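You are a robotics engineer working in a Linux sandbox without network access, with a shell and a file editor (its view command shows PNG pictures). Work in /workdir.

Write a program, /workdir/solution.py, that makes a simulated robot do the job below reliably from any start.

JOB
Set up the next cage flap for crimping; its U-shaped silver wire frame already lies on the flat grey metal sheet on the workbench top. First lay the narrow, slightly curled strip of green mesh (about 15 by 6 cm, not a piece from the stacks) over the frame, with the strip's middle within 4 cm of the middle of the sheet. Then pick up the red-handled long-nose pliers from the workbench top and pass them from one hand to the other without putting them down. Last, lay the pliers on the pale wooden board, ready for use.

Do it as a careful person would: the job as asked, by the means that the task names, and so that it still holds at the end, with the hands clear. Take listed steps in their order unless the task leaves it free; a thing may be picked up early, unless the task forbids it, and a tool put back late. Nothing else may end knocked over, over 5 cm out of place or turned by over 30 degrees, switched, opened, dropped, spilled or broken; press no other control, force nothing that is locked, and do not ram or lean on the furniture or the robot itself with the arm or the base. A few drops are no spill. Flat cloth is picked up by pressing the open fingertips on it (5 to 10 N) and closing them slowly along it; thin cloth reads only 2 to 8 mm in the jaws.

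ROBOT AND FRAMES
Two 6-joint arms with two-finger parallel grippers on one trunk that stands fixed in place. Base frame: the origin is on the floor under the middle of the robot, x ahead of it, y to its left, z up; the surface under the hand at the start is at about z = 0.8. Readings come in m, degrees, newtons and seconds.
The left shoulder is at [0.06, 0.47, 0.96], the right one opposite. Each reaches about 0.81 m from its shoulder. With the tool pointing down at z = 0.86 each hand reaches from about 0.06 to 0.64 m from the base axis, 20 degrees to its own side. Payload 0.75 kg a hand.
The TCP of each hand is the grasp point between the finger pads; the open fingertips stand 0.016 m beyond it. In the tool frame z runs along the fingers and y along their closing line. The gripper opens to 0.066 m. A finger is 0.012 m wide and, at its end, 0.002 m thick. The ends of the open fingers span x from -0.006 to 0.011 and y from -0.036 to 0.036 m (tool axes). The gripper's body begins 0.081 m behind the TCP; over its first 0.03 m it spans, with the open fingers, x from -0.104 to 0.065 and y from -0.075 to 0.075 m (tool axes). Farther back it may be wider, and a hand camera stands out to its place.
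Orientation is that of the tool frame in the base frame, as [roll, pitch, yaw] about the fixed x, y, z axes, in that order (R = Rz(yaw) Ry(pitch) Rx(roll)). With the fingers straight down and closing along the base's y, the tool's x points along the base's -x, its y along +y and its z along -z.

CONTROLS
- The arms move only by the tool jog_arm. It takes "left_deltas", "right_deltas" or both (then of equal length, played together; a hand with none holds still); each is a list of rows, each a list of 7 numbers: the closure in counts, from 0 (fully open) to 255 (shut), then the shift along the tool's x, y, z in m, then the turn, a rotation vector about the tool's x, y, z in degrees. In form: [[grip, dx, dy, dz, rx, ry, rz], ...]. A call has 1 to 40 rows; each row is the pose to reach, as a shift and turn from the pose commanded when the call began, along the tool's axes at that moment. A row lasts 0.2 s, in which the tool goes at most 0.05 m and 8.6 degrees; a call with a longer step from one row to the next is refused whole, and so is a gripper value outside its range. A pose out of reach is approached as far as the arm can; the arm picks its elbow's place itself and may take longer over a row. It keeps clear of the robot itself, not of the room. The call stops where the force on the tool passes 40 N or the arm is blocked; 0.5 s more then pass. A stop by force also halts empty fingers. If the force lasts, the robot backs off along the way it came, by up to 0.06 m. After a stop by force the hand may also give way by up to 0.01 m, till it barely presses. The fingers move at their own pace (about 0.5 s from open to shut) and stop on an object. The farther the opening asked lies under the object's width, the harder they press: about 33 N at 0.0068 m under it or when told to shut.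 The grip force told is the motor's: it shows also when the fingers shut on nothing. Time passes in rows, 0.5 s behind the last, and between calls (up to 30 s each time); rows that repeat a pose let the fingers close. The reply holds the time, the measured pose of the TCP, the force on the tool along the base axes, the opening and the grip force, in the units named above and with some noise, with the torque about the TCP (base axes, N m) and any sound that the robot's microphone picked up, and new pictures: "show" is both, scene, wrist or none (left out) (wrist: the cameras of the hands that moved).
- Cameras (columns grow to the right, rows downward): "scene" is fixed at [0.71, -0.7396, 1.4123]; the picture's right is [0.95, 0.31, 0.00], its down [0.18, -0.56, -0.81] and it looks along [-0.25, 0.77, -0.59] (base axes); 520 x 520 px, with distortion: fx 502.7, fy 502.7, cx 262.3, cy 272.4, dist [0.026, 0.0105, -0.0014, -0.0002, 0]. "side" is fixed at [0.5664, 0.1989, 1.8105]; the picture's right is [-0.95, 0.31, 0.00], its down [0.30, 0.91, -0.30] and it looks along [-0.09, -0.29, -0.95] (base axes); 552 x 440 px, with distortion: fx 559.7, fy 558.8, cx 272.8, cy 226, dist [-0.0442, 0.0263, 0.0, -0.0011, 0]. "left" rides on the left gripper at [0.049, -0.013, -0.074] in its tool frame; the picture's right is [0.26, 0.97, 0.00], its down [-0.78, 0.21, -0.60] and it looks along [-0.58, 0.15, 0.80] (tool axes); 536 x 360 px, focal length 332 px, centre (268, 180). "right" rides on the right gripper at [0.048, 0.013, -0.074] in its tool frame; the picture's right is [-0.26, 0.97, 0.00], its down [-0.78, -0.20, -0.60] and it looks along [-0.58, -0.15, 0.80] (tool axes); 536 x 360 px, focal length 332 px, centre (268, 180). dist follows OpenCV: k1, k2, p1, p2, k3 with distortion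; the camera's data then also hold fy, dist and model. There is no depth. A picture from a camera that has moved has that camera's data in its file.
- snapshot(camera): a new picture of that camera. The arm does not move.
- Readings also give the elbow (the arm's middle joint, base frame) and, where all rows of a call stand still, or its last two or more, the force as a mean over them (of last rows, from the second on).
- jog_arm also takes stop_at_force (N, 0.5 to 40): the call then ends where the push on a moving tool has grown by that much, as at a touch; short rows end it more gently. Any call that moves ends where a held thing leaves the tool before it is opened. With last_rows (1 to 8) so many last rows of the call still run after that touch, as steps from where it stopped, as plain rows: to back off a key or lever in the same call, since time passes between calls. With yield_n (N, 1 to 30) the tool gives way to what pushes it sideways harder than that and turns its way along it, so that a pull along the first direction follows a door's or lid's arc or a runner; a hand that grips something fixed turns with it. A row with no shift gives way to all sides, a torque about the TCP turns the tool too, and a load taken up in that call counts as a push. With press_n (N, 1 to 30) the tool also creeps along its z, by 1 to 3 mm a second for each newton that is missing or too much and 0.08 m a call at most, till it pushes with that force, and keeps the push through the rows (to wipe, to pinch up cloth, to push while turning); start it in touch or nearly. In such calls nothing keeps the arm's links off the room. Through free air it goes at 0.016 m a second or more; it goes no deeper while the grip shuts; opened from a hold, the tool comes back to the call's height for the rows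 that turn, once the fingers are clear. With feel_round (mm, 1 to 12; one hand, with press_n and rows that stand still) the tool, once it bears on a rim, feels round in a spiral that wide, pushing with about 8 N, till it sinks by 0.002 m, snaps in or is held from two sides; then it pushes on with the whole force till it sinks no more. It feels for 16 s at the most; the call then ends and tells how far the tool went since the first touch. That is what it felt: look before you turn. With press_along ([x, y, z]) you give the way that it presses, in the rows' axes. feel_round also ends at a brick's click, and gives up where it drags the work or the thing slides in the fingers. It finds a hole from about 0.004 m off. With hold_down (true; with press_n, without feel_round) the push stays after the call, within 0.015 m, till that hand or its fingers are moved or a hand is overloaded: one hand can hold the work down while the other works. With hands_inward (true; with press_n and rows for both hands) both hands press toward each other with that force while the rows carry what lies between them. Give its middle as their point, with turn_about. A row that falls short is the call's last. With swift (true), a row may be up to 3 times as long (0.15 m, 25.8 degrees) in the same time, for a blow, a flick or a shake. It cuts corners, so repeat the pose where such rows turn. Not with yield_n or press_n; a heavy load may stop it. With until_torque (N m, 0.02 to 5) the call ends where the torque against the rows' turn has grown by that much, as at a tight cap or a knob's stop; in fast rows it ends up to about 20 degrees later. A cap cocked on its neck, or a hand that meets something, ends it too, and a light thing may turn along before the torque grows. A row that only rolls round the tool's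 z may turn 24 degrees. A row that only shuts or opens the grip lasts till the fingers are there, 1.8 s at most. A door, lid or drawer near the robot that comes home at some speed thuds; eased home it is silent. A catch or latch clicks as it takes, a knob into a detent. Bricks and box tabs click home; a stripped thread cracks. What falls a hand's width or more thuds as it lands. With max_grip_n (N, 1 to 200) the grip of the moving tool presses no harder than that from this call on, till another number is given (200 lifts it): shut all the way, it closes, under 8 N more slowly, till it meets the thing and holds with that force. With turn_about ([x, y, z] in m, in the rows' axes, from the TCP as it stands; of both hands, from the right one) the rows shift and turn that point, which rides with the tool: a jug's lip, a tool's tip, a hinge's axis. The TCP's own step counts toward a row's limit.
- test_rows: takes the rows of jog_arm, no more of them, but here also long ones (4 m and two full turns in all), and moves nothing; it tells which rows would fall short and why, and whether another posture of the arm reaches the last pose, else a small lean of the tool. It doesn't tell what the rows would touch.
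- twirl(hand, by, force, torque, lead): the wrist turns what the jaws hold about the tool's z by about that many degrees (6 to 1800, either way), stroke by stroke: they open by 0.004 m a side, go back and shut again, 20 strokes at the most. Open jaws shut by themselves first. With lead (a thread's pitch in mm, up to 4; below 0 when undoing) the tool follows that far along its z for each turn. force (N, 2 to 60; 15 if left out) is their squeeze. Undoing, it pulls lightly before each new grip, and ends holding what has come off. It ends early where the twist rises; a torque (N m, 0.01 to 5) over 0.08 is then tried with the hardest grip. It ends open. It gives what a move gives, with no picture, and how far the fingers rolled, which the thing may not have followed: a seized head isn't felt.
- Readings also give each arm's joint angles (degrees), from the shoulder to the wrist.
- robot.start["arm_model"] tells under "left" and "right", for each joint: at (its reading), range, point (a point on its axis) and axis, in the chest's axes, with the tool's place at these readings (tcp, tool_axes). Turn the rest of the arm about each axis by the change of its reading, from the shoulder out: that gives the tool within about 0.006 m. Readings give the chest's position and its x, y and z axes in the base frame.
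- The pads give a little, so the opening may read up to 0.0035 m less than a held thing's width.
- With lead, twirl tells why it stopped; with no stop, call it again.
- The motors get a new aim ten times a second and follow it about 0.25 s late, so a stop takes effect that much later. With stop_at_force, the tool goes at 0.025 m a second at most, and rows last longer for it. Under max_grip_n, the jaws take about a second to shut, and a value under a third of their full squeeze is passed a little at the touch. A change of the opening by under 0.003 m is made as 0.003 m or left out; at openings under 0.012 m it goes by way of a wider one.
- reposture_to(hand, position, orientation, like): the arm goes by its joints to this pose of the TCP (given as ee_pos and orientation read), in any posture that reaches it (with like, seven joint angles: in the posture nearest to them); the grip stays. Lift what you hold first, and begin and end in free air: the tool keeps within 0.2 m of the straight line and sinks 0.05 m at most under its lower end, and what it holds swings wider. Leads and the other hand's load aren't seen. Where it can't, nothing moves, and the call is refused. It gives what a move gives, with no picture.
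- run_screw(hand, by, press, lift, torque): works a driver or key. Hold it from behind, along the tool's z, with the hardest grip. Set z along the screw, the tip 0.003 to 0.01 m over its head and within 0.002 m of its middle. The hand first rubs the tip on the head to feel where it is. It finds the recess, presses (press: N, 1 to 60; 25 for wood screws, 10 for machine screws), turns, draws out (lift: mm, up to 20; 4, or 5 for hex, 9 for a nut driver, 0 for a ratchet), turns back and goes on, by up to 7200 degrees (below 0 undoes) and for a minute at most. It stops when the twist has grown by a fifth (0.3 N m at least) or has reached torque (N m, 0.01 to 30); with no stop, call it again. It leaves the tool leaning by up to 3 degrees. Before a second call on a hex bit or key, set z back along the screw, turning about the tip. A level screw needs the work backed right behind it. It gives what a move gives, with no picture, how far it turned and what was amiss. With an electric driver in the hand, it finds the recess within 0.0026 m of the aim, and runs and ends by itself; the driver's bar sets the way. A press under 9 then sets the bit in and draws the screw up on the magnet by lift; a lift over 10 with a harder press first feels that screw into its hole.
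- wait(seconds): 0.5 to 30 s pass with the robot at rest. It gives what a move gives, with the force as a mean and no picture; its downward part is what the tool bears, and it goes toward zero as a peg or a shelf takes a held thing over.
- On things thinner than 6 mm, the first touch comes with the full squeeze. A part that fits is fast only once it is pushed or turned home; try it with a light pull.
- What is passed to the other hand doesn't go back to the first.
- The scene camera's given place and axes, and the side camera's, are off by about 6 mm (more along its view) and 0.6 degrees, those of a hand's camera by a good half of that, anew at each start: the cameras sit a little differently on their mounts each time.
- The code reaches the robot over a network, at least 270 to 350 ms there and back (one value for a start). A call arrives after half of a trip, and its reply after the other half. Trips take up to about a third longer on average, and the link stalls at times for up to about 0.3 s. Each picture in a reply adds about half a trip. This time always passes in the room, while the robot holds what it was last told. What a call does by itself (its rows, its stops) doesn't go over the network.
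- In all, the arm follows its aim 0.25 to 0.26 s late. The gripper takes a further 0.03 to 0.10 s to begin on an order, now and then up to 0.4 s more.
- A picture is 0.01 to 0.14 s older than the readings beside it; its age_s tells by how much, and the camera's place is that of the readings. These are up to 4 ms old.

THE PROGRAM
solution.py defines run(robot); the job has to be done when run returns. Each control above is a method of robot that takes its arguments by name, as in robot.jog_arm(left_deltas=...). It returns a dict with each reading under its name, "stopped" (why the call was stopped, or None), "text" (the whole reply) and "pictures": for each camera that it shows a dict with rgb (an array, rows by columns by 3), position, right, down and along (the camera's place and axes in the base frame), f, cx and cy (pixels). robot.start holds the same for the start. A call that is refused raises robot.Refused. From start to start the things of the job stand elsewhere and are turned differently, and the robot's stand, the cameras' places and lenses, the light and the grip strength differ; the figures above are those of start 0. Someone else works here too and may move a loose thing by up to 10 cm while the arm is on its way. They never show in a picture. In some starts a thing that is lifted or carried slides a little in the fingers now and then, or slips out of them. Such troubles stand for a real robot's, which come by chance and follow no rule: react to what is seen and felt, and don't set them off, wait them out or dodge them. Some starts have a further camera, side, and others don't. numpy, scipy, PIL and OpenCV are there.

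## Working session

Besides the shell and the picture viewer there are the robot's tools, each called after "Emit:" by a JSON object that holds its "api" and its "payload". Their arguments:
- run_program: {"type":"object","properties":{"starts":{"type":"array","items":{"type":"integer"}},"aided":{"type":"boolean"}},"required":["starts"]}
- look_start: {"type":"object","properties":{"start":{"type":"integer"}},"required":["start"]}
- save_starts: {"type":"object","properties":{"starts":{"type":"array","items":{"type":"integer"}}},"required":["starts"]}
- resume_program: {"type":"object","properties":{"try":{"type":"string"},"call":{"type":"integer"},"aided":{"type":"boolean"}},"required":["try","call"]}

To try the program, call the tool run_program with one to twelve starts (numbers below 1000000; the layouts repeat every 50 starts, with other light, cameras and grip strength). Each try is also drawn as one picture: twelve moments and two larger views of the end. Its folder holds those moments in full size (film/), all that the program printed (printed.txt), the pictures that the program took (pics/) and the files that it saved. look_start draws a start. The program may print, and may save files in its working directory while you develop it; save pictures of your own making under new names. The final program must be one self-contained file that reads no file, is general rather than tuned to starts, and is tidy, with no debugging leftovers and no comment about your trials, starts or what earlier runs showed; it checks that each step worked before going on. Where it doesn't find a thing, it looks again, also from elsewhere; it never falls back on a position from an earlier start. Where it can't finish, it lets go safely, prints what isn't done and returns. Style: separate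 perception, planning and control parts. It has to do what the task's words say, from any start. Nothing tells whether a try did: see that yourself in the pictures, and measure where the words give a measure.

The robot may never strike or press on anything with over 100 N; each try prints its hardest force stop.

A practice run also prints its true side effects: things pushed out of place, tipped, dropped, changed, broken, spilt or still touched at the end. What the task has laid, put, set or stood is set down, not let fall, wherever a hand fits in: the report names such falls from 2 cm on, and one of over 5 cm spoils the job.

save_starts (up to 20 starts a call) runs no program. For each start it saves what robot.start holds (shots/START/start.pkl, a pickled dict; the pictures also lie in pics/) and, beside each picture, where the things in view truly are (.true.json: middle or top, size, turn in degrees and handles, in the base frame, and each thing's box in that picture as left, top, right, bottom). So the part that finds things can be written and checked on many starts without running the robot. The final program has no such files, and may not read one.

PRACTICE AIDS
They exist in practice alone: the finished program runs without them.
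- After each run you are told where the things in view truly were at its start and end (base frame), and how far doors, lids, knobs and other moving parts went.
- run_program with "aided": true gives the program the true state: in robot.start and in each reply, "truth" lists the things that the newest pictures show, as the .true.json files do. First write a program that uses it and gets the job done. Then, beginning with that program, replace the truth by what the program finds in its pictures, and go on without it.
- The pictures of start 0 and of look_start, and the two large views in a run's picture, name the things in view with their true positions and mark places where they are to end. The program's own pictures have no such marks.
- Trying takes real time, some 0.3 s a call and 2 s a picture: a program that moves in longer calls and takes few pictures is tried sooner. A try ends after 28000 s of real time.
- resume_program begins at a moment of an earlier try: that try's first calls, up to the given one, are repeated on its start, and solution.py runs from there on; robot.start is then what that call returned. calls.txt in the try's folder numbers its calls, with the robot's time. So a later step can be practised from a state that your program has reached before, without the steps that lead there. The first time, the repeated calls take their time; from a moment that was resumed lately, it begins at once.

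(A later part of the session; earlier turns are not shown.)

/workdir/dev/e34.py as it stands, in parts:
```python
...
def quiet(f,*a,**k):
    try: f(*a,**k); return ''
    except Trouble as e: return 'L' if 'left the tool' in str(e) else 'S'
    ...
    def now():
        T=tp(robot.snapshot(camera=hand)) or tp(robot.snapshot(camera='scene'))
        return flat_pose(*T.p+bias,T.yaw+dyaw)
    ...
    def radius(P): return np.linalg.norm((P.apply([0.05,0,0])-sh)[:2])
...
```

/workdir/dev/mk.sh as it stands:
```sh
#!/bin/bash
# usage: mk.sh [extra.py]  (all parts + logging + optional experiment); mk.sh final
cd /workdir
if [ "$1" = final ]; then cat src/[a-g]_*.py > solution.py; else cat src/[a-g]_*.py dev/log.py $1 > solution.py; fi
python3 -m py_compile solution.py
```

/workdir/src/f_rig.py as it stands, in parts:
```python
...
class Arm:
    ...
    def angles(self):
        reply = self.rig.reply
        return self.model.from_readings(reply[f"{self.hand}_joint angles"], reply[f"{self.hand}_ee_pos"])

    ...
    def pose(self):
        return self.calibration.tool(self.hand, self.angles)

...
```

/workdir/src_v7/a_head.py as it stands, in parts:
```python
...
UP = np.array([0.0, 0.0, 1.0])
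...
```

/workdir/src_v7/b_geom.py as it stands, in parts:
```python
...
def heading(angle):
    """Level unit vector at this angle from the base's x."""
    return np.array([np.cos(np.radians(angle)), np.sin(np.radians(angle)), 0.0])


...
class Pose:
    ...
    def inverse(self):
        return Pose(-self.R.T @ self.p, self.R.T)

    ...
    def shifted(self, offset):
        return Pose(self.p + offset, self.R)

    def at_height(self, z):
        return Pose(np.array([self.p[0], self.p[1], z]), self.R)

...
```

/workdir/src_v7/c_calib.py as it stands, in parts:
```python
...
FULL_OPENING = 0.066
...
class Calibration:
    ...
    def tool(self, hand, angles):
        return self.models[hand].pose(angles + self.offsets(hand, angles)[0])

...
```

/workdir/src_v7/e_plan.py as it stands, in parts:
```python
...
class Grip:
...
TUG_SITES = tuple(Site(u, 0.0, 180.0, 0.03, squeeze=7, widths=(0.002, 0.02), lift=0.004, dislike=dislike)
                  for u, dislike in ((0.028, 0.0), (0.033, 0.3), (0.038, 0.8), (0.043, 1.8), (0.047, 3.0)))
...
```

```bash
cd /workdir; sed -n 420,460p src/g_job.py; echo ------; cat dev/log.py; echo ------; cat dev/e33.py; echo -----; cat dev/e34.py; echo ----; cat dev/brief.py
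```

```text
            self.carry(arm, goal.shifted(0.03 * UP))
            if not self.has_moved("board", grip.hand):
                break
        self.set_down(arm, goal)
        return self.pliers_are_laid()

    def pliers_are_laid(self):
        shot = self.inspect(self.second_hand, "board")
        if not self.note("pliers", [self.rig.sight(shot)], self.things["pliers"].p):
            return False
        return covers(self.things["board"], BOARD_SIZE, self.measure_pliers([shot]).apply(PLIERS_BULK)).min() > -0.005

    # ---- The whole job -----------------------------------------------------------------

    def do(self):
        self.persist(self.survey, 2)
        self.persist(self.find_frame, 3)
        steps = list(zip(self.to_do, (self.move_strip, self.pass_pliers, self.lay_pliers), (8, 14, 8)))
        for words, step, tries in steps:
            self.persist(step, tries)
            self.to_do.remove(words)
        self.to_do.append("make sure that the strip still lies over the frame")
        self.persist(lambda: self.strip_is_laid() or self.move_strip(), 4)


def run(robot):
    job = Job(robot)
    try:
        job.do()
        print("Done: the strip lies over the frame, and the pliers changed hands and lie on the board.")
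    except Trouble as trouble:
        print(f"Not done: {'; '.join(job.to_do)}. In the end {trouble}.")
    finally:
        job.withdraw()
------


# ---- development logging ----
import pickle,traceback
np.set_printoptions(suppress=True,linewidth=200,precision=1)
NOTES=[]
def note(*a):
    NOTES.append(' '.join(str(x) for x in a))
class Logged:
    def __init__(s,robot):
        s._r=robot; s.start=robot.start; s.Refused=robot.Refused; s.log=[('start',{},robot.start)]
    def __getattr__(s,name):
        def f(**kw):
            r=getattr(s._r,name)(**kw); s.log.append((name,kw,r))
            odd=[l for l in r['text'].split('\n') if l!='taken' and not l.startswith(('left_','right_','time_s','chest','left joints allow','right joints allow'))]
            if odd: note('   !',len(s.log)-1,name,odd)
            return r
        return f
    def save(s): pickle.dump(s.log,open('log.pkl','wb'))
def fmt(x):
    if isinstance(x,Pose): return f'({x.p[0]:.3f},{x.p[1]:.3f},{x.p[2]:.3f} y{x.yaw:.0f} t{np.degrees(np.arccos(min(1,abs(x.R[2,2])))):.0f})'
    if isinstance(x,Grip): return f"[{x.hand[0]} {'END' if x.site==END else 'NECK' if x.site==NECK else (x.site.u,x.site.v)} t{x.tilt} k{x.skew}]"
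    if isinstance(x,Move): return f'Move {x.cost:.1f} {fmt(x.grip)} {fmt(x.goal)}'
    if isinstance(x,Arm): return x.hand[0]
    if isinstance(x,(float,np.floating)): return f'{x:.4g}'
    if isinstance(x,tuple): return '<'+' '.join(fmt(y) for y in x)+'>'
    if isinstance(x,list): return f'[{len(x)}]'
    if isinstance(x,(Shot,Sight,np.ndarray,dict)): return '.'
    return str(x)
LOG=[None]
def spy(cls,name,extra=None):
    f=getattr(cls,name)
    def g(self,*a,**k):
        try: r=f(self,*a,**k)
        except Trouble as e:
            note(len(LOG[0].log)-1,name,*map(fmt,a),'RAISED',e); raise
        note(len(LOG[0].log)-1,name,*map(fmt,a),'->',fmt(r),extra(self,*a) if extra else ''); return r
    setattr(cls,name,g)
def _e(arm,pose):
    h=arm.pose; return f"err {pose.R.T@(h.p-pose.p)*1e3} dz {(h.p-pose.p)[2]*1e3:.1f} {np.linalg.norm(rotvec(h.R@pose.R.T)):.1f} F {arm.rig.reply[arm.hand+'_ft_force']} e{arm.angles[2]:.0f} p{arm.angles[4]:.0f}"
spy(Arm,'trace',lambda s,p,*a:_e(s,p[-1])); spy(Arm,'swing',lambda s,p,*a:_e(s,p)); spy(Arm,'squeeze',lambda s,*a:f'w{s.width*1e3:.1f} z{s.pose.p[2]*1e3:.1f}')
spy(Pattern,'search',lambda s,*a:s.cue.__name__)
for n in ('strip_move','meeting'): spy(Planner,n)
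for n in ('last_look','choose_hand','measure_strip','measure_pliers','held_pliers','has_moved','strip_is_laid','pliers_are_laid','set_down','search_everywhere'): spy(Job,n)
_ho=handles_overlap
def handles_overlap(*a):
    r=_ho(*a); note(len(LOG[0].log)-1,'overlap',f'{r:.2f}'); return r
_run=run
def run(robot):
    robot=LOG[0]=Logged(robot)
    try: _run(robot)
    except Exception: print(traceback.format_exc()[-900:])
    finally:
        robot.save(); open('notes.txt','w').write('\n'.join(NOTES)+'\n')
------
def tp(reply):
    t=[t for t in reply['truth'] if t['name']=='long-nose pliers']
    if not t: return None
    t=t[0]; P=flat_pose(*t['centre'],t['yaw']); return flat_pose(*P.apply([0.024,0.0097,0])[:2],0.807,t['yaw'])
def quiet(f,*a,**k):
    try: f(*a,**k); return ''
    except Trouble as e: return 'L' if 'left the tool' in str(e) else 'S'
def run(robot):
    robot=LOG[0]=Logged(robot)
    try: exp(robot)
    except Exception: print(traceback.format_exc()[-200:])
    finally: robot.save(); open('notes.txt','w').write('\n'.join(NOTES)+'\n')
def exp(robot):
    job=Job(robot); job.survey(); hand='right' if job.things['pliers'].yaw<0 else 'left'
    shot=job.inspect(hand,'pliers'); job.measure_pliers([shot])
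    job.last_look(Grip(hand,TUG_SITES[0],50),shot)
    seen=job.things['pliers']; T=tp(robot.snapshot(camera=hand)); bias=seen.p-T.p; dyaw=seen.yaw-T.yaw; home=seen
    def now():
        T=tp(robot.snapshot(camera=hand)) or tp(robot.snapshot(camera='scene'))
        return flat_pose(*T.p+bias,T.yaw+dyaw)
    arm=job.arms[hand]; P=home
    out=open('table.txt','w'); rng=np.random.default_rng(int(abs(seen.p[1])*1e6))
    sh=arm.model.shoulder; b=bearing(seen.p-sh)
    def place(r,yaw): 
        h=sh*[1,1,0]+r*heading(b); return flat_pose(h[0],h[1],0.807,yaw)@flat_pose(-0.011,0,0,0)
    def restore(P,goal):
        g=Grip(hand,STEER_SITES[0],55,float(np.clip(wrap(b+180-P.yaw),-25,25))); quiet(arm.open_to,0.036); quiet(arm.open_to,0.036)
        s=quiet(arm.glide_to,(P@g.hold).shifted(0.002*UP),heading(P.yaw+180)); quiet(arm.squeeze,14)
        if arm.width>0.01:
            g=replace(g,skew=0.0); quiet(arm.trace,[(goal@g.hold).shifted(0.006*UP)],0.006)
            quiet(arm.trace,[(goal@g.hold).shifted(0.006*UP)],0.006)
        quiet(arm.open_to,0.036); quiet(arm.open_to,0.036); quiet(job.back_off,arm); return now()
    def pinch(force,width):
        arm.get_in_step(); arm.closure=int(round(255*(1-width/FULL_OPENING))); arm.send([arm.aim]*7,max_grip_n=force)
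    def radius(P): return np.linalg.norm((P.apply([0.05,0,0])-sh)[:2])
    home=place(0.735,b+180); P=restore(P,home)
    for k in range(24):
        r=np.linalg.norm((P.apply([0.011,0,0])-sh)[:2])
        if r>0.775: print('lost',r,file=out); break
        if k%3==2:
            P=restore(P,place(0.73,b+180+rng.choice([-1,1])*rng.uniform(20,45)))
            tip=P.apply([0.05,0,0]); pivot=P.apply([-0.04,0,0]); turn=wrap(bearing(sh-pivot)-P.yaw); side=np.sign(turn)
            G=flat_pose(*pivot,P.yaw+turn)@flat_pose(0.04,0,0,0)
            u=0.044; lift=rng.uniform(0.0005,0.003); keep=[0.0,0.5][(k//3)%2]
            h=Grip(hand,replace(TUG_SITES[0],u=u),57).hold
            rad=heading(bearing(tip-sh))
            start=(flat_pose(*tip,bearing(-rad))@flat_pose(-0.05,0,0,0)@h).shifted(lift*UP)
            end=(G@flat_pose(-keep*(radius(P)-radius(G)),side*0.012,0,0)@h).shifted((lift+0.001)*UP)
            quiet(arm.open_to,0.03); quiet(arm.open_to,0.03)
            s0=quiet(arm.glide_to,start,rad); Q=now(); z1=arm.pose.p[2]-start.p[2]
            s1=quiet(arm.trace,[end],0.006); z2=arm.pose.p[2]-end.p[2]; quiet(job.back_off,arm); R=now()
            print(f'SWEEP turn {turn:.0f} keep {keep} lift {lift*1e3:.1f} {s0}{s1} z {z1*1e3:.1f} {z2*1e3:.1f} early {(Q.p-P.p)[:2]*1e3} turned {wrap(R.yaw-P.yaw):.0f} left {wrap(bearing(sh-R.p)-R.yaw):.0f} gain {(radius(P)-radius(R))*1e3:.0f} of {(radius(P)-radius(G))*1e3:.0f}',file=out,flush=True)
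            P=R; continue
        if r>0.752 or r<0.715 or abs(wrap(P.yaw-b-180))>12 or abs(bearing(P.p-sh)-b)>4: P=restore(P,home)
        u,force,dz=rng.choice([0.042,0.047]),[7,12][k%3],rng.uniform(0.002,0.006)
        g=Grip(hand,replace(TUG_SITES[0],u=u),57,0); tool=(P@g.hold).shifted(dz*UP)
        quiet(arm.open_to,0.03); quiet(arm.open_to,0.03)
        s0=quiet(arm.glide_to,tool,heading(P.yaw+180))
        s1=quiet(pinch,force,0.005); w=arm.width; z2=arm.pose.p[2]-tool.p[2]+dz; Q=now(); d=(P.inverse()@Q)
        o=f'F{force:02d} h{z2*1e3:.1f} u{u*1e3:.0f} {s0}{s1} w{w*1e3:.1f} f{job.rig.reply[hand+"_finger_force"]} d {d.p[0]*1e3:.0f},{d.p[1]*1e3:.0f},{d.yaw:.0f}'
        a=arm.pose; s2=quiet(arm.trace,[a.shifted(0.025*heading(P.yaw)+0.002*UP)],0.005); R=now(); d=Q.inverse()@R
        o+=f' | {s2} w{arm.width*1e3:.1f} dz{(arm.pose.p-a.p)[2]*1e3:.0f} pull {d.p[0]*1e3:.0f}'
        quiet(arm.open_to,0.03); quiet(arm.open_to,0.03); quiet(job.back_off,arm)
        P=now(); print(o,file=out,flush=True)
-----
def tp(reply):
    t=[t for t in reply['truth'] if t['name']=='long-nose pliers']
    if not t: return None
    t=t[0]; P=flat_pose(*t['centre'],t['yaw']); return flat_pose(*P.apply([0.024,0.0097,0])[:2],0.807,t['yaw'])
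def quiet(f,*a,**k):
    try: f(*a,**k); return ''
    except Trouble as e: return 'L' if 'left the tool' in str(e) else 'S'
def run(robot):
    robot=LOG[0]=Logged(robot)
    try: exp(robot)
    except Exception: print(traceback.format_exc()[-200:])
    finally: robot.save(); open('notes.txt','w').write('\n'.join(NOTES)+'\n')
def exp(robot):
    job=Job(robot); job.survey(); hand='right' if job.things['pliers'].yaw<0 else 'left'
    shot=job.inspect(hand,'pliers'); job.measure_pliers([shot])
    job.last_look(Grip(hand,TUG_SITES[0],50),shot)
    seen=job.things['pliers']; T=tp(robot.snapshot(camera=hand)); bias=seen.p-T.p; dyaw=seen.yaw-T.yaw; home=seen
    def now():
        T=tp(robot.snapshot(camera=hand)) or tp(robot.snapshot(camera='scene'))
        return flat_pose(*T.p+bias,T.yaw+dyaw)
    arm=job.arms[hand]; P=home
    out=open('table.txt','w'); rng=np.random.default_rng(int(abs(seen.p[1])*1e6))
    sh=arm.model.shoulder; b=bearing(seen.p-sh)
    def radius(P): return np.linalg.norm((P.apply([0.05,0,0])-sh)[:2])
    r0=radius(P)-0.012
    for k in range(20):
        if radius(P)>r0+0.022: print('lost',file=out); break
        u,dz=(0.045 if k==0 else rng.choice([0.040,0.047])),rng.uniform(0.003,0.005)
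        if radius(P)>r0+0.005: u=0.047
        force,under=[(7,0.002),(7,0.0035),(12,0.002),(12,0.0035)][k%4]
        g=Grip(hand,replace(TUG_SITES[0],u=u),57,0); tool=(P@g.hold).shifted(dz*UP)
        quiet(arm.open_to,0.03); quiet(arm.open_to,0.03)
        s0=quiet(arm.glide_to,tool,heading(P.yaw+180))
        s1=quiet(arm.squeeze,7); w=arm.width; f=job.rig.reply[hand+"_finger_force"]; z2=arm.pose.p[2]-tool.p[2]+dz; Q=now(); d=(P.inverse()@Q)
        o=f'F{force:02d} under {under*1e3:.1f} h{z2*1e3:.1f} u{u*1e3:.0f} e{arm.angles[2]:.0f} {s0}{s1} w{w*1e3:.1f} f{f} d {d.p[0]*1e3:.0f},{d.p[1]*1e3:.0f},{d.yaw:.0f}'
        arm.closure=int(round(255*(1-max(w-under,0)/FULL_OPENING))); s1=quiet(arm.send,[arm.aim]*3,max_grip_n=force); Q=now(); d=(P.inverse()@Q)
        o+=f' | {s1} w{arm.width*1e3:.1f} f{job.rig.reply[hand+"_finger_force"]} d {d.p[0]*1e3:.0f}'
        a=arm.pose; s2=quiet(arm.trace,[a.shifted(0.035*heading(P.yaw)+0.002*UP)],0.005); R=now(); d=Q.inverse()@R
        o+=f' | {s2} w{arm.width*1e3:.1f} f{job.rig.reply[hand+"_finger_force"]} dz{(arm.pose.p-a.p)[2]*1e3:.0f} pull {d.p[0]*1e3:.0f}'
        if d.p[0]>0.015: quiet(arm.trace,[arm.pose.at_height(a.p[2]).shifted(-(r0-radius(R))*heading(P.yaw))],0.005)
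        quiet(arm.open_to,0.03); quiet(arm.open_to,0.03); quiet(job.back_off,arm)
        P=now(); print(o,file=out,flush=True)
----
import sys,glob,re
for d in sorted(glob.glob(f'/workdir/runs/{sys.argv[1]}*')):
    print('==',d.split('/')[-1])
    for l in open(d+'/notes.txt'):
        if re.search(sys.argv[2] if len(sys.argv)>2 else 'RAISED|!|meeting|squeeze|overlap|moved.*True|laid -> False|everywhere',l): print('  ',l.strip()[:200])
```

```bash
cd /workdir; cat src/b_geom.py; sed -n 1,120p src/d_see.py
```

```text
# ======================================================================================
# Geometry
# ======================================================================================

def rot(vector):
    """Rotation matrix of a rotation vector given in degrees."""
    return cv2.Rodrigues(np.radians(np.asarray(vector, float)))[0]


def rotvec(matrix):
    return Rotation.from_matrix(matrix).as_rotvec(degrees=True)


def wrap(angle, period=360.0):
    return (angle + period / 2) % period - period / 2


def heading(angle):
    """Level unit vector at this angle from the base's x."""
    return np.array([np.cos(np.radians(angle)), np.sin(np.radians(angle)), 0.0])


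def bearing(vector):
    return float(np.degrees(np.arctan2(vector[1], vector[0])))


@dataclass(frozen=True)
class Pose:
    p: np.ndarray
    R: np.ndarray

    def __matmul__(self, other):
        return Pose(self.p + self.R @ other.p, self.R @ other.R)

    def inverse(self):
        return Pose(-self.R.T @ self.p, self.R.T)

    def apply(self, points):
        return np.asarray(points, float) @ self.R.T + self.p

    def shifted(self, offset):
        return Pose(self.p + offset, self.R)

    def at_height(self, z):
        return Pose(np.array([self.p[0], self.p[1], z]), self.R)

    def toward(self, other, share):
        turn = rot(share * rotvec(other.R @ self.R.T))
        return Pose(self.p + share * (other.p - self.p), turn @ self.R)

    @property
    def yaw(self):
        return bearing(self.R[:, 0])


def flat_pose(x, y, z, yaw):
    """Pose of a thing that lies level, its long axis at this yaw."""
    return Pose(np.array([x, y, z], float), rot([0, 0, yaw]))


def tool_axes(yaw, tilt=0.0, roll=0.0):
    """Fingers down, then leaning by tilt toward the heading yaw; the camera is on the rear side."""
    return rot([0, 0, yaw]) @ rot([0, -tilt, 0]) @ rot([roll, 0, 0]) @ np.diag([-1.0, 1.0, -1.0])


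class ArmModel:
    """Kinematics of one arm in the angles (heading, shoulder, elbow, roll, pitch, spin)."""

    JOINTS = [0, 1, 3, 4, 5, 6]
    AXES = np.eye(3)[[2, 1, 1, 0, 1, 0]]
    FLANGE = np.array([[0.0, 0.0, 1.0], [0.0, 1.0, 0.0], [-1.0, 0.0, 0.0]])

    def __init__(self, start, hand):
        model = start["arm_model"][hand]
        chest = Pose(np.array(start["chest position"]), np.array(start["chest axes"]).T)
        shoulder, elbow, wrist = chest.apply(np.array(model["point"])[[1, 3, 5]])
        tool = chest @ Pose(np.array(model["tcp"]), np.array(model["tool_axes"]).T)
        self.shoulder = shoulder
        self.upper = np.linalg.norm(elbow - shoulder)
        self.fore = np.linalg.norm(wrist - elbow)
        self.hand = np.linalg.norm(tool.p - wrist)
        angles = self.solve(tool)
        given_axes = np.array(model["axis"])[self.JOINTS] @ chest.R.T
        self.signs = np.sign(np.sum(self.chain(angles)[1] * given_axes, axis=1))
        self.zero = angles - self.signs * np.array(model["at"])[self.JOINTS]
        ends = self.signs[:, None] * np.array(model["range"])[self.JOINTS] + self.zero[:, None]
        self.low, self.high = ends.min(axis=1), ends.max(axis=1)

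    def from_readings(self, readings, position):
        """The angles from the joints' readings, refined by the finer reading of the tool's position."""
        angles = self.signs * np.array(readings)[self.JOINTS] + self.zero
        tool, axes, points = self.chain(angles)
        levers = np.radians(np.cross(axes, tool.p - points))
        return angles + levers @ np.linalg.solve(levers.T @ levers + 1e-6 * np.eye(3), position - tool.p)

    def to_readings(self, angles):
        readings = np.zeros(7)
        readings[self.JOINTS] = (angles - self.zero) * self.signs
        return readings

    def chain(self, angles):
        """The tool's pose, and the direction of and a point on each joint's axis."""
        links = (0.0, self.upper, self.fore, 0.0, 0.0, self.hand)
        R, p, axes, points = np.eye(3), self.shoulder, [], []
        for axis, angle, link in zip(self.AXES, angles, links):
            axes.append(R @ axis)
            points.append(p)
            R = R @ rot(axis * angle)
            p = p + link * R[:, 0]
        return Pose(p, R @ self.FLANGE), np.array(axes), np.array(points)

    def pose(self, angles):
        return self.chain(angles)[0]

    def slack(self, pose):
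        """How much farther the wrist could go from the shoulder than this pose asks."""
        wrist = pose.p - self.hand * pose.R[:, 2]
        return self.upper + self.fore - np.linalg.norm(wrist - self.shoulder)

    def solve(self, pose):
        """Elbow-up angles of a pose; of one out of reach, those of the arm stretched toward it."""
        w = pose.p - self.hand * pose.R[:, 2] - self.shoulder
        cosine = (w @ w - self.upper ** 2 - self.fore ** 2) / (2 * self.upper * self.fore)
        elbow = np.arccos(np.clip(cosine, -1, 1))
        shoulder = -np.arctan2(w[2], np.hypot(w[0], w[1])) - np.arctan2(
            self.fore * np.sin(elbow), self.upper + self.fore * np.cos(elbow))
        arm = np.array([bearing(w), np.degrees(shoulder), np.degrees(elbow)])
        m = (rot([0, 0, arm[0]]) @ rot([0, arm[1] + arm[2], 0])).T @ pose.R @ self.FLANGE.T
        wrist = [np.arctan2(m[1, 0], -m[2, 0]), np.arccos(np.clip(m[0, 0], -1, 1)),
                 np.arctan2(m[0, 1], m[0, 2])]
        return np.r_[arm, np.degrees(wrist)]

    def in_range(self, angles, margin):
        return bool(np.all(angles > self.low + margin) and np.all(angles < self.high - margin))


class View:
    """A picture together with the pose of the camera that took it."""

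    def __init__(self, picture, pose=None):
        self.rgb = np.ascontiguousarray(picture["rgb"])
        self.focal = np.array([picture["f"], picture.get("fy", picture["f"])])
        self.centre = np.array([picture["cx"], picture["cy"]])
        self.dist = np.array(picture.get("dist", np.zeros(5)), float)
        if pose is None:
            u, _, vt = np.linalg.svd(np.array([picture[k] for k in ("right", "down", "along")]).T)
            pose = Pose(np.array(picture["position"], float), u @ vt)
        self.pose = pose

    def project(self, points):
        """Pixels of points; those behind the camera or far to its side get pixels off the picture."""
        c = (np.asarray(points, float) - self.pose.p) @ self.pose.R
        flat = np.clip(c[..., :2] / np.maximum(c[..., 2:], 1e-4), -2, 2)
        if self.dist.any():
            k1, k2, p1, p2, k3 = self.dist
            x, y = flat[..., 0], flat[..., 1]
            r2 = np.minimum(x * x + y * y, 1.0)
            radial = 1 + r2 * (k1 + r2 * (k2 + r2 * k3))
            flat = np.stack([x * radial + 2 * p1 * x * y + p2 * (r2 + 2 * x * x),
                             y * radial + p1 * (r2 + 2 * y * y) + 2 * p2 * x * y], axis=-1)
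        return flat * self.focal + self.centre

    def rays(self, pixels):
        """Unit vectors from the camera through pixels."""
        flat = cv2.undistortPoints(((pixels - self.centre) / self.focal)[:, None], np.eye(3), self.dist)
        rays = np.c_[flat[:, 0], np.ones(len(pixels))] @ self.pose.R.T
        return rays / np.linalg.norm(rays, axis=1, keepdims=True)

    def sample(self, image, points):
        """The image's values where a 2-D array of points appears; zero off the picture."""
        return cv2.remap(image, self.project(points).astype(np.float32), None, cv2.INTER_LINEAR)


# ======================================================================================
# Perception: the things on the bench
# ======================================================================================

BENCH_AREA = ((0.16, 0.92), (-0.50, 0.50))
MAP_STEP = 0.0045
WOOD_TONE = np.array([0.24, 0.0, -0.21], np.float32)
CUBE = np.array(list(itertools.product((-1.0, 1.0), repeat=3)))
FINGER = np.array([[x, y, 0.017] for x in (-0.004, 0.010) for y in (0.0, 0.004)]
                  + [[x, y, -0.05] for x in (-0.018, 0.027) for y in (0.0, 0.035)])
GRIPPER = np.array([[x, y, z] for x, y, z in [(-0.104, 0.03, -0.10), (-0.09, 0.03, -0.14), (0.077, 0.035, -0.10),
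                                              (0.06, 0.035, -0.14), (0.025, 0.075, -0.08), (-0.025, 0.075, -0.08),
                                              (0.03, 0.06, -0.05), (-0.02, 0.06, -0.05)] for y in (y, -y)])


def fingers(tool, opening):
    return [tool.apply((FINGER + [0, opening / 2, 0]) * [1, side, 1]) for side in (1, -1)]


def arm_parts(calibration, hand, angles, opening):
    """Sets of points whose hulls together cover an arm."""
    tool = calibration.tool(hand, angles)
    shoulder, elbow, wrist = calibration.models[hand].chain(angles)[2][[1, 2, 4]]
    spine = np.vstack([np.linspace(shoulder, elbow, 5), np.linspace(elbow, wrist, 5), tool.apply([[0, 0, -0.13]])])
    return fingers(tool, opening) + [tool.apply(GRIPPER)] + [point + 0.045 * CUBE for point in spine]


class Sight(View):
    """A view that knows which of its pixels the robot itself covers, its colours balanced by the bench's wood."""

    def __init__(self, picture, pose, parts, usual_balance=None):
        super().__init__(picture, pose)
        self.tones = np.log(cv2.GaussianBlur(self.rgb.astype(np.float32), (0, 0), 0.6) + 8)
        self.clear = np.ones(self.rgb.shape[:2], np.float32)
        for part in parts:
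            if np.all((part - self.pose.p) @ self.pose.R[:, 2] > 0.005):
                cv2.fillConvexPoly(self.clear, cv2.convexHull(self.project(part).round().astype(np.int32)), 0)
        self.clear = cv2.erode(self.clear, np.ones((5, 5)), borderValue=0)
        self.balance = self.wood_balance()
        if usual_balance is not None and np.ptp(self.balance - usual_balance) > 0.05:
            self.balance = usual_balance
        self.tones += self.balance

    def wood_balance(self):
        """What to add to the tones so that the bench gets the tone of wood."""
        grid = bench_grid((0.3, 0.8), (-0.4, 0.4), 0.01)
        tones = self.sample(self.tones, grid)
        wood = tones[(self.sample(self.clear, grid) > 0.99) & (wood_cue(tones) > 0.5)]
        if len(wood) <= 50:
            return np.full(3, -np.median(self.tones[..., 1]))
        return WOOD_TONE - np.median(wood[yellowness(wood) < np.percentile(yellowness(wood), 20) + 0.06], axis=0)


def ramp(values, zero, one):
    return np.clip((values - zero) / (one - zero), 0, 1)


def warmth(tones):
    return tones[..., 0] - tones[..., 1]


def yellowness(tones):
    return tones[..., 1] - tones[..., 2] - warmth(tones)


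def wood_cue(tones):
    return ramp(warmth(tones), 0.10, 0.18) * ramp(warmth(tones), 0.7, 0.5)


def sheet_cue(tones):
    return ramp(np.abs(warmth(tones) + 0.02), 0.17, 0.11) * ramp(tones[..., 1], -1.3, -0.9)


def board_cue(tones):
    """Wood of a yellower hue than the bench's, or so bright that it looks white."""
    yellow = ramp(yellowness(tones), 0.0, 0.05) * ramp(warmth(tones), 0.02, 0.06) * ramp(tones[..., 1], -0.6, -0.3)
    white = ramp(np.abs(warmth(tones) - 0.01), 0.1, 0.06) * ramp(tones[..., 1], 0.15, 0.4)
    return np.maximum(yellow, white)


def red_cue(tones):
    """Red, also where a sheen turns it toward purple."""
    blueness = np.minimum(tones[..., 2] - tones[..., 1] + 0.2, 0.6)
    return ramp(np.minimum(warmth(tones) + blueness, 4 * warmth(tones)), 0.45, 0.75)


def wire_cue(tones):
    """Thin lines that are both greener and darker than what lies round them."""
    kernel = np.ones((5, 5), np.uint8)
    greener = cv2.morphologyEx(warmth(tones), cv2.MORPH_BLACKHAT, kernel)
    darker = cv2.morphologyEx(tones[..., 0], cv2.MORPH_BLACKHAT, kernel)
    return np.clip(np.minimum(4 * greener, 3 * darker), 0, 1)


def mesh_cue(tones):
    """Wires close together, with the bench or the sheet showing through."""
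    return ramp(cv2.blur(wire_cue(tones), (9, 9)), 0.04, 0.12) * ramp(cv2.blur(warmth(tones), (9, 9)), -0.25, -0.15)


def silver_cue(tones):
    """Thin lines that are brighter than what lies round them and, unlike the seams, not warm."""
    brighter = cv2.morphologyEx(tones[..., 2], cv2.MORPH_TOPHAT, np.ones((5, 5), np.uint8))
    return ramp(brighter, 0.1, 0.3) * ramp(tones[..., 0] - tones[..., 2], 0.15, 0.05)


def evidence(sights, cue, grid):
    """The cue on a grid, from -1 to 1 and mostly by the sharpest sights; 0 where none sees."""
    total, weight = 0.0, 1e-9
    for sight in sights:
        offset = (grid - sight.pose.p).astype(np.float32)
        sharpness = sight.focal[0] ** 2 * 1e-6 * np.abs(offset[..., 2]) / np.sum(offset ** 2, axis=-1) ** 1.5
        share = (sight.sample(sight.clear, grid) > 0.99) * sharpness ** 2
        total = total + share * (2 * cue(sight.sample(sight.tones, grid)) - 1)
        weight = weight + share
    return (total / weight).astype(np.float32)


@dataclass(frozen=True)
```

```bash
cd /workdir; ls -d runs/05[89]* runs/06*; for f in runs/06[01]*/table.txt; do echo $f; cut -c1-150 $f; done
```

```text
runs/058_start111
runs/058_start117
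runs/058_start122
runs/058_start136
runs/058_start161
runs/058_start167
runs/058_start172
runs/058_start186
runs/059_start22
runs/060_start23
runs/061_start28
runs/061_start30
runs/062_start167
runs/062_start22
runs/060_start23/table.txt
0.03 0.0 0.015  e50 z0 9.6 down [-2.9 -1.1 -4.8] [-13.0, -11.0, 9.4] w0.0 moved [ 0.2 -0.4] -1 | drag [ 16.3   8.1 -10.9] [14.8, 13.2, -9.0] moved [0.
0.03 0.0 0.03  e50 z0 8.9 down [-7.7 -2.  -5.3] [-11.3, -10.2, 17.4] w0.0 moved [-4.6  0. ] -2 | drag [ 11.5   5.4 -11.1] [14.9, 13.0, -3.3] moved [-5
0.03 0.005 0.03  e43 z0 10.6 down [-4.7 -7.8 -5.1] [-10.7, -7.5, 14.9] w4.0 moved [-2.5 -2.4] -4 | drag [ 11.6   6.2 -10.7] [15.8, 16.3, 0.0] moved [-
0.0 0.0 0.015  e18 z0 13.2 down [-5.2 -3.1 17.5] [-16.4, -15.7, 4.1] w0.0 moved [0. 0.] -0 | drag [12.5  8.9 -2.1] [19.3, 18.8, -5.3] moved [ 0.2 -0.4
0.0 0.0 0.03  e13 z0 21.5 down [-10.2  -8.4  41.5] [-4.8, -5.1, -0.4] w0.0 moved [0. 0.] 0 | drag [10.2  6.  -2. ] [19.3, 17.5, -0.2] moved [0.8 0.4] 
0.0 0.009 0.03  e16 z0 9.2 down [-9.5 -7.3 25.4] [2.5, 2.3, 1.5] w9.9 moved [0. 0.] -0 | drag [ 9.1  5.7 -2.7] [14.5, 12.4, -1.0] moved [0. 0.] -0
0.035 0.0 0.04  e35 z0 9.9 down [-8.1 -5.9 -5.9] [-15.4, -13.6, 19.4] w0.0 moved [-4. -1.] -7 | drag [  9.    5.1 -10.7] [18.8, 17.0, -1.4] moved [-5.
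runs/061_start28/table.txt
F07 h3.4 u42 S w7.7 f13.0 d -0,-2,-2 | S w7.7 dz-1 pull -0
F12 h3.1 u47  w5.4 f20.9 d -4,-2,-1 |  w5.1 dz1 pull 23
SWEEP turn 23 keep 0.0 lift 0.9 SS z 0.3 -4.1 early [0. 0.] turned 0 left 24 gain 0 of 8
F07 h6.1 u42  w8.0 f7.7 d -1,-2,-2 |  w7.4 dz3 pull 22
F12 h2.1 u47  w6.4 f5.1 d -2,-1,-1 |  w6.4 dz4 pull 25
SWEEP turn -32 keep 0.5 lift 2.4  z -0.9 0.9 early [ 5.6 -0.2] turned -21 left -11 gain 5 of 16
F07 h2.4 u47  w7.0 f11.2 d -0,-2,-2 |  w6.4 dz3 pull 22
F12 h5.8 u47  w3.8 f0.1 d -2,-3,-3 | S w3.8 dz0 pull 0
SWEEP turn -22 keep 0.0 lift 2.4 S z -0.4 -3.7 early [0. 0.] turned -22 left -0 gain 4 of 8
F07 h2.7 u42  w9.0 f9.3 d -0,-2,-2 |  w8.6 dz4 pull 24
F12 h2.7 u47  w6.1 f21.5 d -3,-3,-0 |  w6.1 dz4 pull 23
SWEEP turn -30 keep 0.5 lift 1.9  z -1.1 -0.2 early [0. 0.] turned -28 left -1 gain 10 of 13
F07 h1.9 u47  w7.0 f4.8 d 0,0,0 |  w7.0 dz1 pull 25
F12 h2.3 u47  w6.1 f24.0 d -3,-3,-0 |  w6.1 dz1 pull 25
SWEEP turn -28 keep 0.0 lift 0.7  z -0.5 1.5 early [-0.7  1.5] turned -42 left 15 gain 20 of 12
F07 h1.5 u42  w5.8 f0.1 d -16,1,1 |  w5.8 dz3 pull 0
F12 h3.9 u42  w4.8 f0.1 d -14,2,3 |  w4.8 dz1 pull 0
SWEEP turn 4 keep 0.5 lift 1.8  z -0.3 -0.6 early [7.7 5.3] turned 1 left 3 gain -10 of 0
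lost 0.7754124267017501
runs/061_start30/table.txt
F07 h5.2 u42  w7.8 f17.5 d 0,-0,-1 | S w7.8 dz0 pull -0
F12 h5.2 u42  w4.6 f0.0 d 0,0,0 |  w4.6 dz18 pull 0
SWEEP turn -19 keep 0.0 lift 1.2 S z -0.6 1.7 early [0. 0.] turned 0 left -20 gain 0 of 5
F07 h3.5 u42  w8.1 f10.5 d -1,1,1 |  w8.1 dz3 pull 23
F12 h0.3 u42 S w6.4 f21.8 d -1,-1,-1 | S w6.4 dz-1 pull 1
SWEEP turn -30 keep 0.5 lift 1.4 S z -3.6 -4.0 early [0. 0.] turned 0 left -32 gain 0 of 14
F07 h3.4 u42  w8.4 f16.4 d 0,0,-0 |  w8.4 dz3 pull 23
F12 h6.1 u42  w7.8 f18.9 d -1,1,-0 |  w7.8 dz2 pull 24
SWEEP turn -28 keep 0.0 lift 2.1 S z -0.5 -2.5 early [0. 0.] turned 0 left -30 gain 0 of 12
F07 h2.7 u47  w7.0 f7.2 d -1,1,1 |  w7.0 dz1 pull 24
F12 h4.5 u47  w6.4 f22.2 d 0,-0,-1 |  w6.4 dz2 pull 25
SWEEP turn 29 keep 0.5 lift 1.2 SS z 24.1 23.9 early [0. 0.] turned 0 left 31 gain 0 of 13
F07 h2.4 u42  w8.4 f13.0 d -1,-0,-0 |  w8.4 dz2 pull 25
F12 h4.8 u42  w8.4 f17.8 d 0,2,2 |  w8.4 dz4 pull 21
SWEEP turn -22 keep 0.0 lift 2.2 S z 0.1 -2.6 early [0. 0.] turned -19 left -2 gain 4 of 7
F07 h2.5 u42  w8.1 f17.5 d 0,0,-0 |  w8.1 dz4 pull 23
F12 h3.2 u42  w8.1 f18.9 d 0,0,-0 |  w7.8 dz1 pull 24
SWEEP turn 25 keep 0.5 lift 2.4 S z -1.1 -6.2 early [0. 0.] turned 0 left 26 gain 0 of 9
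F07 h1.9 u42  w8.1 f12.9 d 0,0,-0 |  w8.1 dz11 pull 22
F12 h2.5 u42  w8.7 f11.0 d 0,0,-0 | S w8.7 dz6 pull 12
SWEEP turn -24 keep 0.0 lift 1.4 SS z 11.3 3.8 early [0. 0.] turned 0 left -26 gain 0 of 9
F07 h3.7 u47  w6.4 f15.0 d 0,0,0 |  w6.4 dz2 pull 24
F12 h2.3 u47  w6.7 f19.8 d -1,-1,-1 |  w6.7 dz2 pull 25
SWEEP turn -31 keep 0.5 lift 2.9 S z 27.2 -1.8 early [0. 0.] turned 0 left -33 gain 0 of 14
```

```bash
cd /workdir; python3 dev/brief.py 058 'last_look|squeeze|RAISED' | cut -c1-170 | head -120
```

```text
== 058_start111
   39 squeeze 6 -> None w60.6 z816.3
   58 last_look [l (0.028, 0.0) t54 k10] . -> Move 14.7 [l (0.033, 0.0) t54 k10] (0.705,0.017,0.807 y140 t0)
   66 squeeze 5 -> None w11.0 z818.0
   73 last_look [l (0.033, 0.0) t54 k10] . -> Move 13.7 [l (0.033, 0.0) t54 k10] (0.709,0.021,0.807 y149 t0)
   81 squeeze 5 -> None w10.6 z818.6
   88 last_look [l (0.033, 0.0) t57 k0] . -> Move 12.7 [l (0.033, 0.0) t57 k0] (0.659,0.050,0.807 y147 t0)
   96 squeeze 7 -> None w10.4 z821.0
   104 last_look [l (0.011, 0.0) t44 k0] . -> Move 4.4 [l (0.011, 0.0) t44 k0] (0.577,0.096,0.807 y165 t0)
   112 squeeze 14 -> None w14.8 z818.9
   120 last_look [l NECK t44 k0.0] . -> Move 1.4 [l NECK t44 k0.0] None
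   125 squeeze 200 -> None w10.3 z817.1
   139 squeeze 200 -> None w10.1 z864.8
   145 squeeze 200 -> None w9.7 z863.5
   159 last_look [r END t44 k0.0] . -> Move 7.4 [r END t44 k0.0] None
   164 squeeze 200 -> None w10.4 z817.6
== 058_start117
   38 squeeze 6 -> None w60.5 z818.2
   59 last_look [r (0.043, 0.0) t57 k0] . -> Move 13.8 [r (0.043, 0.0) t57 k0] (0.662,-0.036,0.807 y-152 t0)
   67 squeeze 7 -> None w7.3 z821.4
   75 last_look [r (0.011, 0.0) t50 k0] . -> Move 4.7 [r (0.011, 0.0) t50 k0] (0.576,-0.090,0.807 y180 t0)
   83 squeeze 14 -> None w15.0 z818.9
   91 last_look [r NECK t44 k0.0] . -> Move 1.0 [r NECK t44 k0.0] None
   96 squeeze 200 -> None w10.3 z818.2
   113 squeeze 200 -> None w10.6 z864.3
== 058_start122
   39 squeeze 6 -> None w60.5 z818.6
   59 last_look [r (0.038, 0.0) t57 k0] . -> Move 12.7 [r (0.038, 0.0) t57 k0] (0.672,-0.064,0.807 y-139 t0)
   67 squeeze 7 -> None w9.5 z821.4
   75 last_look [r (0.011, 0.0) t50 k0] . -> Move 4.8 [r (0.011, 0.0) t50 k0] (0.583,-0.077,0.807 y-135 t0)
   83 squeeze 14 -> None w14.9 z818.9
   91 last_look [r NECK t44 k0.0] . -> Move 1.3 [r NECK t44 k0.0] None
   96 squeeze 200 -> None w10.3 z817.3
   110 squeeze 200 -> None w10.5 z866.2
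== 058_start136
   40 squeeze 6 -> None w60.5 z817.0
   61 last_look [r (0.038, 0.0) t57 k-20] . -> Move 15.1 [r (0.043, 0.0) t57 k-20] (0.732,-0.048,0.807 y-131 t0)
   69 squeeze 5 -> None w8.4 z816.6
   76 last_look [r (0.038, 0.0) t57 k-10] . -> Move 14.0 [r (0.038, 0.0) t57 k-10] (0.739,-0.050,0.807 y-143 t0)
   84 squeeze 5 -> None w9.7 z817.7
   91 last_look [r (0.043, 0.0) t57 k0] . -> Move 13.6 [r (0.043, 0.0) t57 k0] (0.693,-0.083,0.807 y-142 t0)
   99 squeeze 7 -> None w8.4 z821.5
   107 last_look [r (0.011, 0.0) t44 k0] . -> Move 4.4 [r (0.011, 0.0) t44 k0] (0.607,-0.096,0.807 y-165 t0)
   115 squeeze 14 -> None w14.7 z820.3
   123 last_look [r NECK t44 k0.0] . -> Move 1.1 [r NECK t44 k0.0] None
   128 squeeze 200 -> None w10.1 z817.9
   141 squeeze 200 -> None w10.6 z861.5
== 058_start161
   38 squeeze 6 -> None w60.5 z816.6
   57 last_look [l (0.038, 0.0) t50 k10] . -> Move 14.4 [l (0.038, 0.0) t50 k10] (0.704,0.019,0.807 y140 t0)
   65 squeeze 5 -> None w8.6 z819.9
   72 last_look [l (0.033, 0.0) t54 k10] . -> Move 13.6 [l (0.033, 0.0) t54 k10] (0.711,0.024,0.807 y149 t0)
   80 squeeze 5 -> None w11.3 z817.3
   87 last_look [l (0.033, 0.0) t57 k0] . -> Move 12.7 [l (0.033, 0.0) t57 k0] (0.663,0.055,0.807 y147 t0)
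   95 squeeze 7 -> None w11.2 z822.0
   103 last_look [l (0.011, 0.0) t44 k0] . -> Move 4.3 [l (0.011, 0.0) t44 k0] (0.577,0.096,0.807 y165 t0)
   111 squeeze 14 -> None w14.9 z819.9
   119 last_look [l NECK t44 k0.0] . -> Move 1.4 [l NECK t44 k0.0] None
   124 squeeze 200 -> None w10.4 z817.7
   136 squeeze 200 -> None w10.6 z862.5
== 058_start167
   37 squeeze 6 -> None w60.6 z817.1
   58 last_look [r (0.043, 0.0) t57 k0] . -> Move 15.0 [r (0.047, 0.0) t57 k0] (0.665,-0.035,0.807 y-152 t0)
   66 squeeze 7 -> None w7.2 z821.7
   67 trace [12] 0.008 RAISED the right hand was stopped: stopped in row 3 (right hand): the held thing left the tool; the commanded pose is now the measured one
== 058_start172
   38 squeeze 6 -> None w60.5 z817.6
   61 last_look [r (0.033, 0.0) t57 k0] . -> Move 12.7 [r (0.038, 0.0) t57 k0] (0.671,-0.065,0.807 y-139 t0)
   69 squeeze 7 -> None w9.5 z820.5
   77 last_look [r (0.011, 0.0) t44 k0] . -> Move 4.7 [r (0.011, 0.0) t44 k0] (0.607,-0.096,0.807 y-165 t0)
   85 squeeze 14 -> None w15.0 z820.8
   93 last_look [r NECK t44 k0.0] . -> Move 1.4 [r NECK t44 k0.0] None
   98 squeeze 200 -> None w10.3 z817.7
   114 squeeze 200 -> None w10.5 z866.0
== 058_start186
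   39 squeeze 6 -> None w60.6 z820.9
   59 last_look [r (0.038, 0.0) t57 k-20] . -> Move 14.9 [r (0.043, 0.0) t57 k-20] (0.731,-0.048,0.807 y-131 t0)
   67 squeeze 5 -> None w4.7 z818.8
   74 last_look [r (0.047, 0.0) t57 k-20] . -> Move 16.2 [r (0.047, 0.0) t57 k-10] (0.744,-0.042,0.807 y-139 t0)
   82 squeeze 5 -> None w4.6 z818.1
```

```bash
cd /workdir; for f in runs/062*/table.txt; do echo $f; cut -c1-150 $f; done; grep -n -A8 "^58 last_look" runs/058_start167/notes.txt | cut -c1-220; grep -A12 "^66 squeeze" runs/058_start167/notes.txt | cut -c1-220
```

```text
runs/062_start167/table.txt
F07 under 2.0 h4.0 u47 e31  w6.1 f27.3 d -1,1,1 |  w6.1 f26.6 d -1 | L w3.2 f0.1 dz3 pull -47
lost
runs/062_start22/table.txt
F07 under 2.0 h3.1 u47 e34  w7.3 f14.2 d 0,-0,-1 |  w7.3 f14.5 d 0 |  w6.3 f11.9 dz3 pull 29
F07 under 3.5 h4.3 u47 e42  w6.7 f13.2 d 0,-0,-1 |  w6.7 f12.8 d 0 |  w6.7 f12.2 dz4 pull 30
F12 under 2.0 h3.2 u47 e42  w7.0 f14.1 d -1,-1,0 |  w7.0 f14.8 d -1 |  w7.0 f14.5 dz4 pull 31
F12 under 3.5 h3.0 u47 e42  w7.0 f13.6 d -1,-2,-1 |  w7.0 f13.3 d -1 | L w4.0 f0.0 dz5 pull -2
F07 under 2.0 h4.5 u40 e36  w8.8 f12.2 d -2,-1,-1 |  w8.8 f12.3 d -2 |  w7.5 f9.2 dz3 pull 28
F07 under 3.5 h4.2 u40 e39  w9.0 f11.0 d -0,-1,-1 |  w9.0 f11.3 d -0 | L w6.3 f0.0 dz3 pull -16
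F12 under 2.0 h2.9 u47 e33  w7.3 f11.9 d -0,0,1 |  w7.3 f12.3 d -0 |  w6.5 f10.4 dz4 pull 29
F12 under 3.5 h2.7 u47 e41  w6.5 f15.1 d -2,-1,-1 |  w6.5 f15.1 d -2 |  w5.3 f6.7 dz5 pull 26
F07 under 2.0 h4.2 u40 e38  w9.0 f12.4 d 0,-0,-1 |  w9.0 f11.7 d -0 | L w6.3 f0.1 dz-1 pull -28
lost
53:58 last_look [r (0.043, 0.0) t57 k0] . -> Move 15.0 [r (0.047, 0.0) t57 k0] (0.665,-0.035,0.807 y-152 t0) 
54-60 swing (0.652,-0.042,0.845 y-152 t57) -> None err [3.5 0.  1. ] dz -3.5 0.2 F [-12.8, -14.7, 8.7] e44 p12
55-61 trace [1] 0.004 -> None err [-0.2  0.6  0.5] dz -0.1 0.1 F [14.9, 14.4, -11.7] e51 p10
56-62 trace [1] 0.004 -> None err [2.1 1.2 0.7] dz -2.1 0.7 F [-12.4, -14.6, 8.6] e45 p10
57-63 trace [1] 0.004 -> None err [ 0.4  0.1 -0.4] dz -0.1 0.3 F [-12.7, -16.0, 8.4] e40 p12
58-64 trace [1] 0.004 -> None err [0.2 0.1 0.3] dz -0.3 0.3 F [-17.2, -18.7, 8.6] e35 p14
59-65 trace [1] 0.004 -> None err [-0.2  0.4 -0.3] dz 0.3 0.2 F [-20.1, -18.9, 6.6] e30 p16
60-66 squeeze 7 -> None w7.2 z821.7
61-   ! 67 jog_arm ['stopped in row 3 (right hand): the held thing left the tool; the commanded pose is now the measured one']
66 squeeze 7 -> None w7.2 z821.7
   ! 67 jog_arm ['stopped in row 3 (right hand): the held thing left the tool; the commanded pose is now the measured one']
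67 trace [12] 0.008 RAISED the right hand was stopped: stopped in row 3 (right hand): the held thing left the tool; the commanded pose is now the measured one
70 trace [2] 0.008 -> None err [ 4.7 -1.1  3.6] dz -5.9 0.4 F [18.7, 17.0, -6.6] e51 p15
72 trace [2] 0.008 -> None err [ 3.5 -0.6  2.7] dz -4.4 0.5 F [16.3, 14.2, -6.2] e60 p17
73 swing (0.240,-0.330,1.080 y180 t10) -> None err [ 2.  -0.3 -4.7] dz 4.9 1.7 F [9.3, 7.6, 5.8] e97 p99
74 swing (0.588,-0.072,0.898 y-145 t40) -> None err [ 6.7 -3.4  4. ] dz -7.4 1.4 F [-17.8, -12.7, 1.9] e54 p32
75 search [1] . -> <(0.753,0.016,0.807 y-154 t0) 0.7291> red_cue
76 swing (0.552,-0.086,0.937 y-146 t40) -> None err [3.1 0.  8.2] dz -8.2 0.3 F [18.8, 14.0, -1.3] e65 p30
77 search [1] . -> <(0.755,0.017,0.807 y-154 t0) 0.7948> red_cue
77 measure_pliers [1] -> (0.753,0.014,0.807 y-152 t0) 
78 swing (0.332,0.038,0.966 y-121 t20) -> None err [ 0.2  0.  -2. ] dz 1.8 0.6 F [-0.5, -2.5, -8.8] e54 p62
79 search [1] . -> <(0.423,0.150,0.815 y0 t0) 0.7141> board_cue
```

```bash
cd /workdir; sed -n 120,322p src/d_see.py | grep -n "PLIERS" | head -20; ls runs/058_start167 runs/058_start167/pics | head -70; cat dev/pics.py
```

```text
79:    return Pattern(red_cue, PLIERS_HEIGHT, points[gap < 0], points[(gap > 0.002) & (gap < 0.012)], 0.35, 360.0)
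85:PLIERS_HEIGHT, HANDLE_FLATNESS = 0.007, 0.72
93:PLIERS = handles_pattern()
94:PATTERNS = {"sheet": SHEET, "board": BOARD, "strip": STRIP, "pliers": PLIERS}
runs/058_start167:
calls.txt
film
film.png
log.pkl
notes.txt
pics
printed.txt
solution.py

runs/058_start167/pics:
000_left.json
000_left.png
000_right.json
000_right.png
000_scene.json
000_scene.png
000_side.json
000_side.png
001_left.json
001_left.png
002_right.json
002_right.png
008_left.json
008_left.png
012_left.json
012_left.png
015_left.json
015_left.png
017_left.json
017_left.png
020_left.json
020_left.png
022_right.json
022_right.png
025_right.json
025_right.png
028_right.json
028_right.png
031_right.json
031_right.png
033_right.json
033_right.png
034_scene.json
034_scene.png
035_side.json
035_side.png
038_right.json
038_right.png
040_right.json
040_right.png
043_right.json
043_right.png
045_right.json
045_right.png
053_scene.json
053_scene.png
054_side.json
054_side.png
055_right.json
055_right.png
064_right.json
064_right.png
068_left.json
068_left.png
072_right.json
072_right.png
074_right.json
074_right.png
096_right.json
import sys,pickle,glob; sys.path.insert(0,'/workdir/dev'); import lib,cv2,numpy as np
ims=[]
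for spec in sys.argv[2:]:
    run,calls=spec.split(':'); log=pickle.load(open(glob.glob(f'/workdir/runs/{run}')[0]+'/log.pkl','rb'))
    for i in eval('['+calls+']'):
        for c,p in log[i][2]['pictures'].items():
            im=p['rgb']; im=cv2.resize(im,(int(im.shape[1]*360/im.shape[0]),360)); cv2.putText(im,f'{run[-7:]} {i} {c}',(5,18),0,0.6,(255,255,0),2); ims.append(im)
lib.save('/workdir/m1.png',lib.grid(ims,int(sys.argv[1])))
```

```bash
cd /workdir; python3 - <<'E'
s=open('dev/e34.py').read()
i=s.index("    for k in range(20):")
s=s[:i]+'''    for k in range(16):
        if radius(P)>r0+0.026: print('lost',file=out); break
        u,dz=(0.045 if k==0 else rng.choice([0.040,0.047])),rng.uniform(0.002,0.004)
        if radius(P)>r0+0.005: u=0.047
        force,under=[(2,0.002),(1,0.002),(3,0.002),(2,0.02)][k%4]
        g=Grip(hand,replace(TUG_SITES[0],u=u),57,0); tool=(P@g.hold).shifted(dz*UP)
        quiet(arm.open_to,0.03); quiet(arm.open_to,0.03)
        s0=quiet(arm.glide_to,tool,heading(P.yaw+180))
        ask=max(0.007+(0.047-u)*0.28-under,0)
        quiet(arm.open_to,0.018)
        arm.closure=int(round(255*(1-ask/FULL_OPENING))); s1=quiet(arm.send,[arm.aim]*10,max_grip_n=force)
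        w=arm.width; f=job.rig.reply[hand+"_finger_force"]; z2=arm.pose.p[2]-tool.p[2]+dz; Q=now(); d=(P.inverse()@Q)
        o=f'F{force} ask {ask*1e3:.1f} h{z2*1e3:.1f} u{u*1e3:.0f} e{arm.angles[2]:.0f} {s0}{s1} w{w*1e3:.1f} f{f} d {d.p[0]*1e3:.0f},{d.p[1]*1e3:.0f},{d.yaw:.0f}'
        a=arm.pose; s2=quiet(arm.trace,[a.shifted(0.035*heading(P.yaw)+0.001*UP)],0.006); R=now(); d=Q.inverse()@R
        o+=f' | {s2} w{arm.width*1e3:.1f} f{job.rig.reply[hand+"_finger_force"]} dz{(arm.pose.p-a.p)[2]*1e3:.0f} pull {d.p[0]*1e3:.0f}'
        if d.p[0]>0.015 and not s2: quiet(arm.trace,[arm.pose.at_height(a.p[2]).shifted(-(r0-radius(R))*heading(P.yaw))],0.005)
        quiet(arm.open_to,0.03); quiet(arm.open_to,0.03); quiet(job.back_off,arm)
        P=now(); print(o,file=out,flush=True)
'''
open('dev/e35.py','w').write(s)
E
dev/mk.sh dev/e35.py
```

```text
(no output)
```

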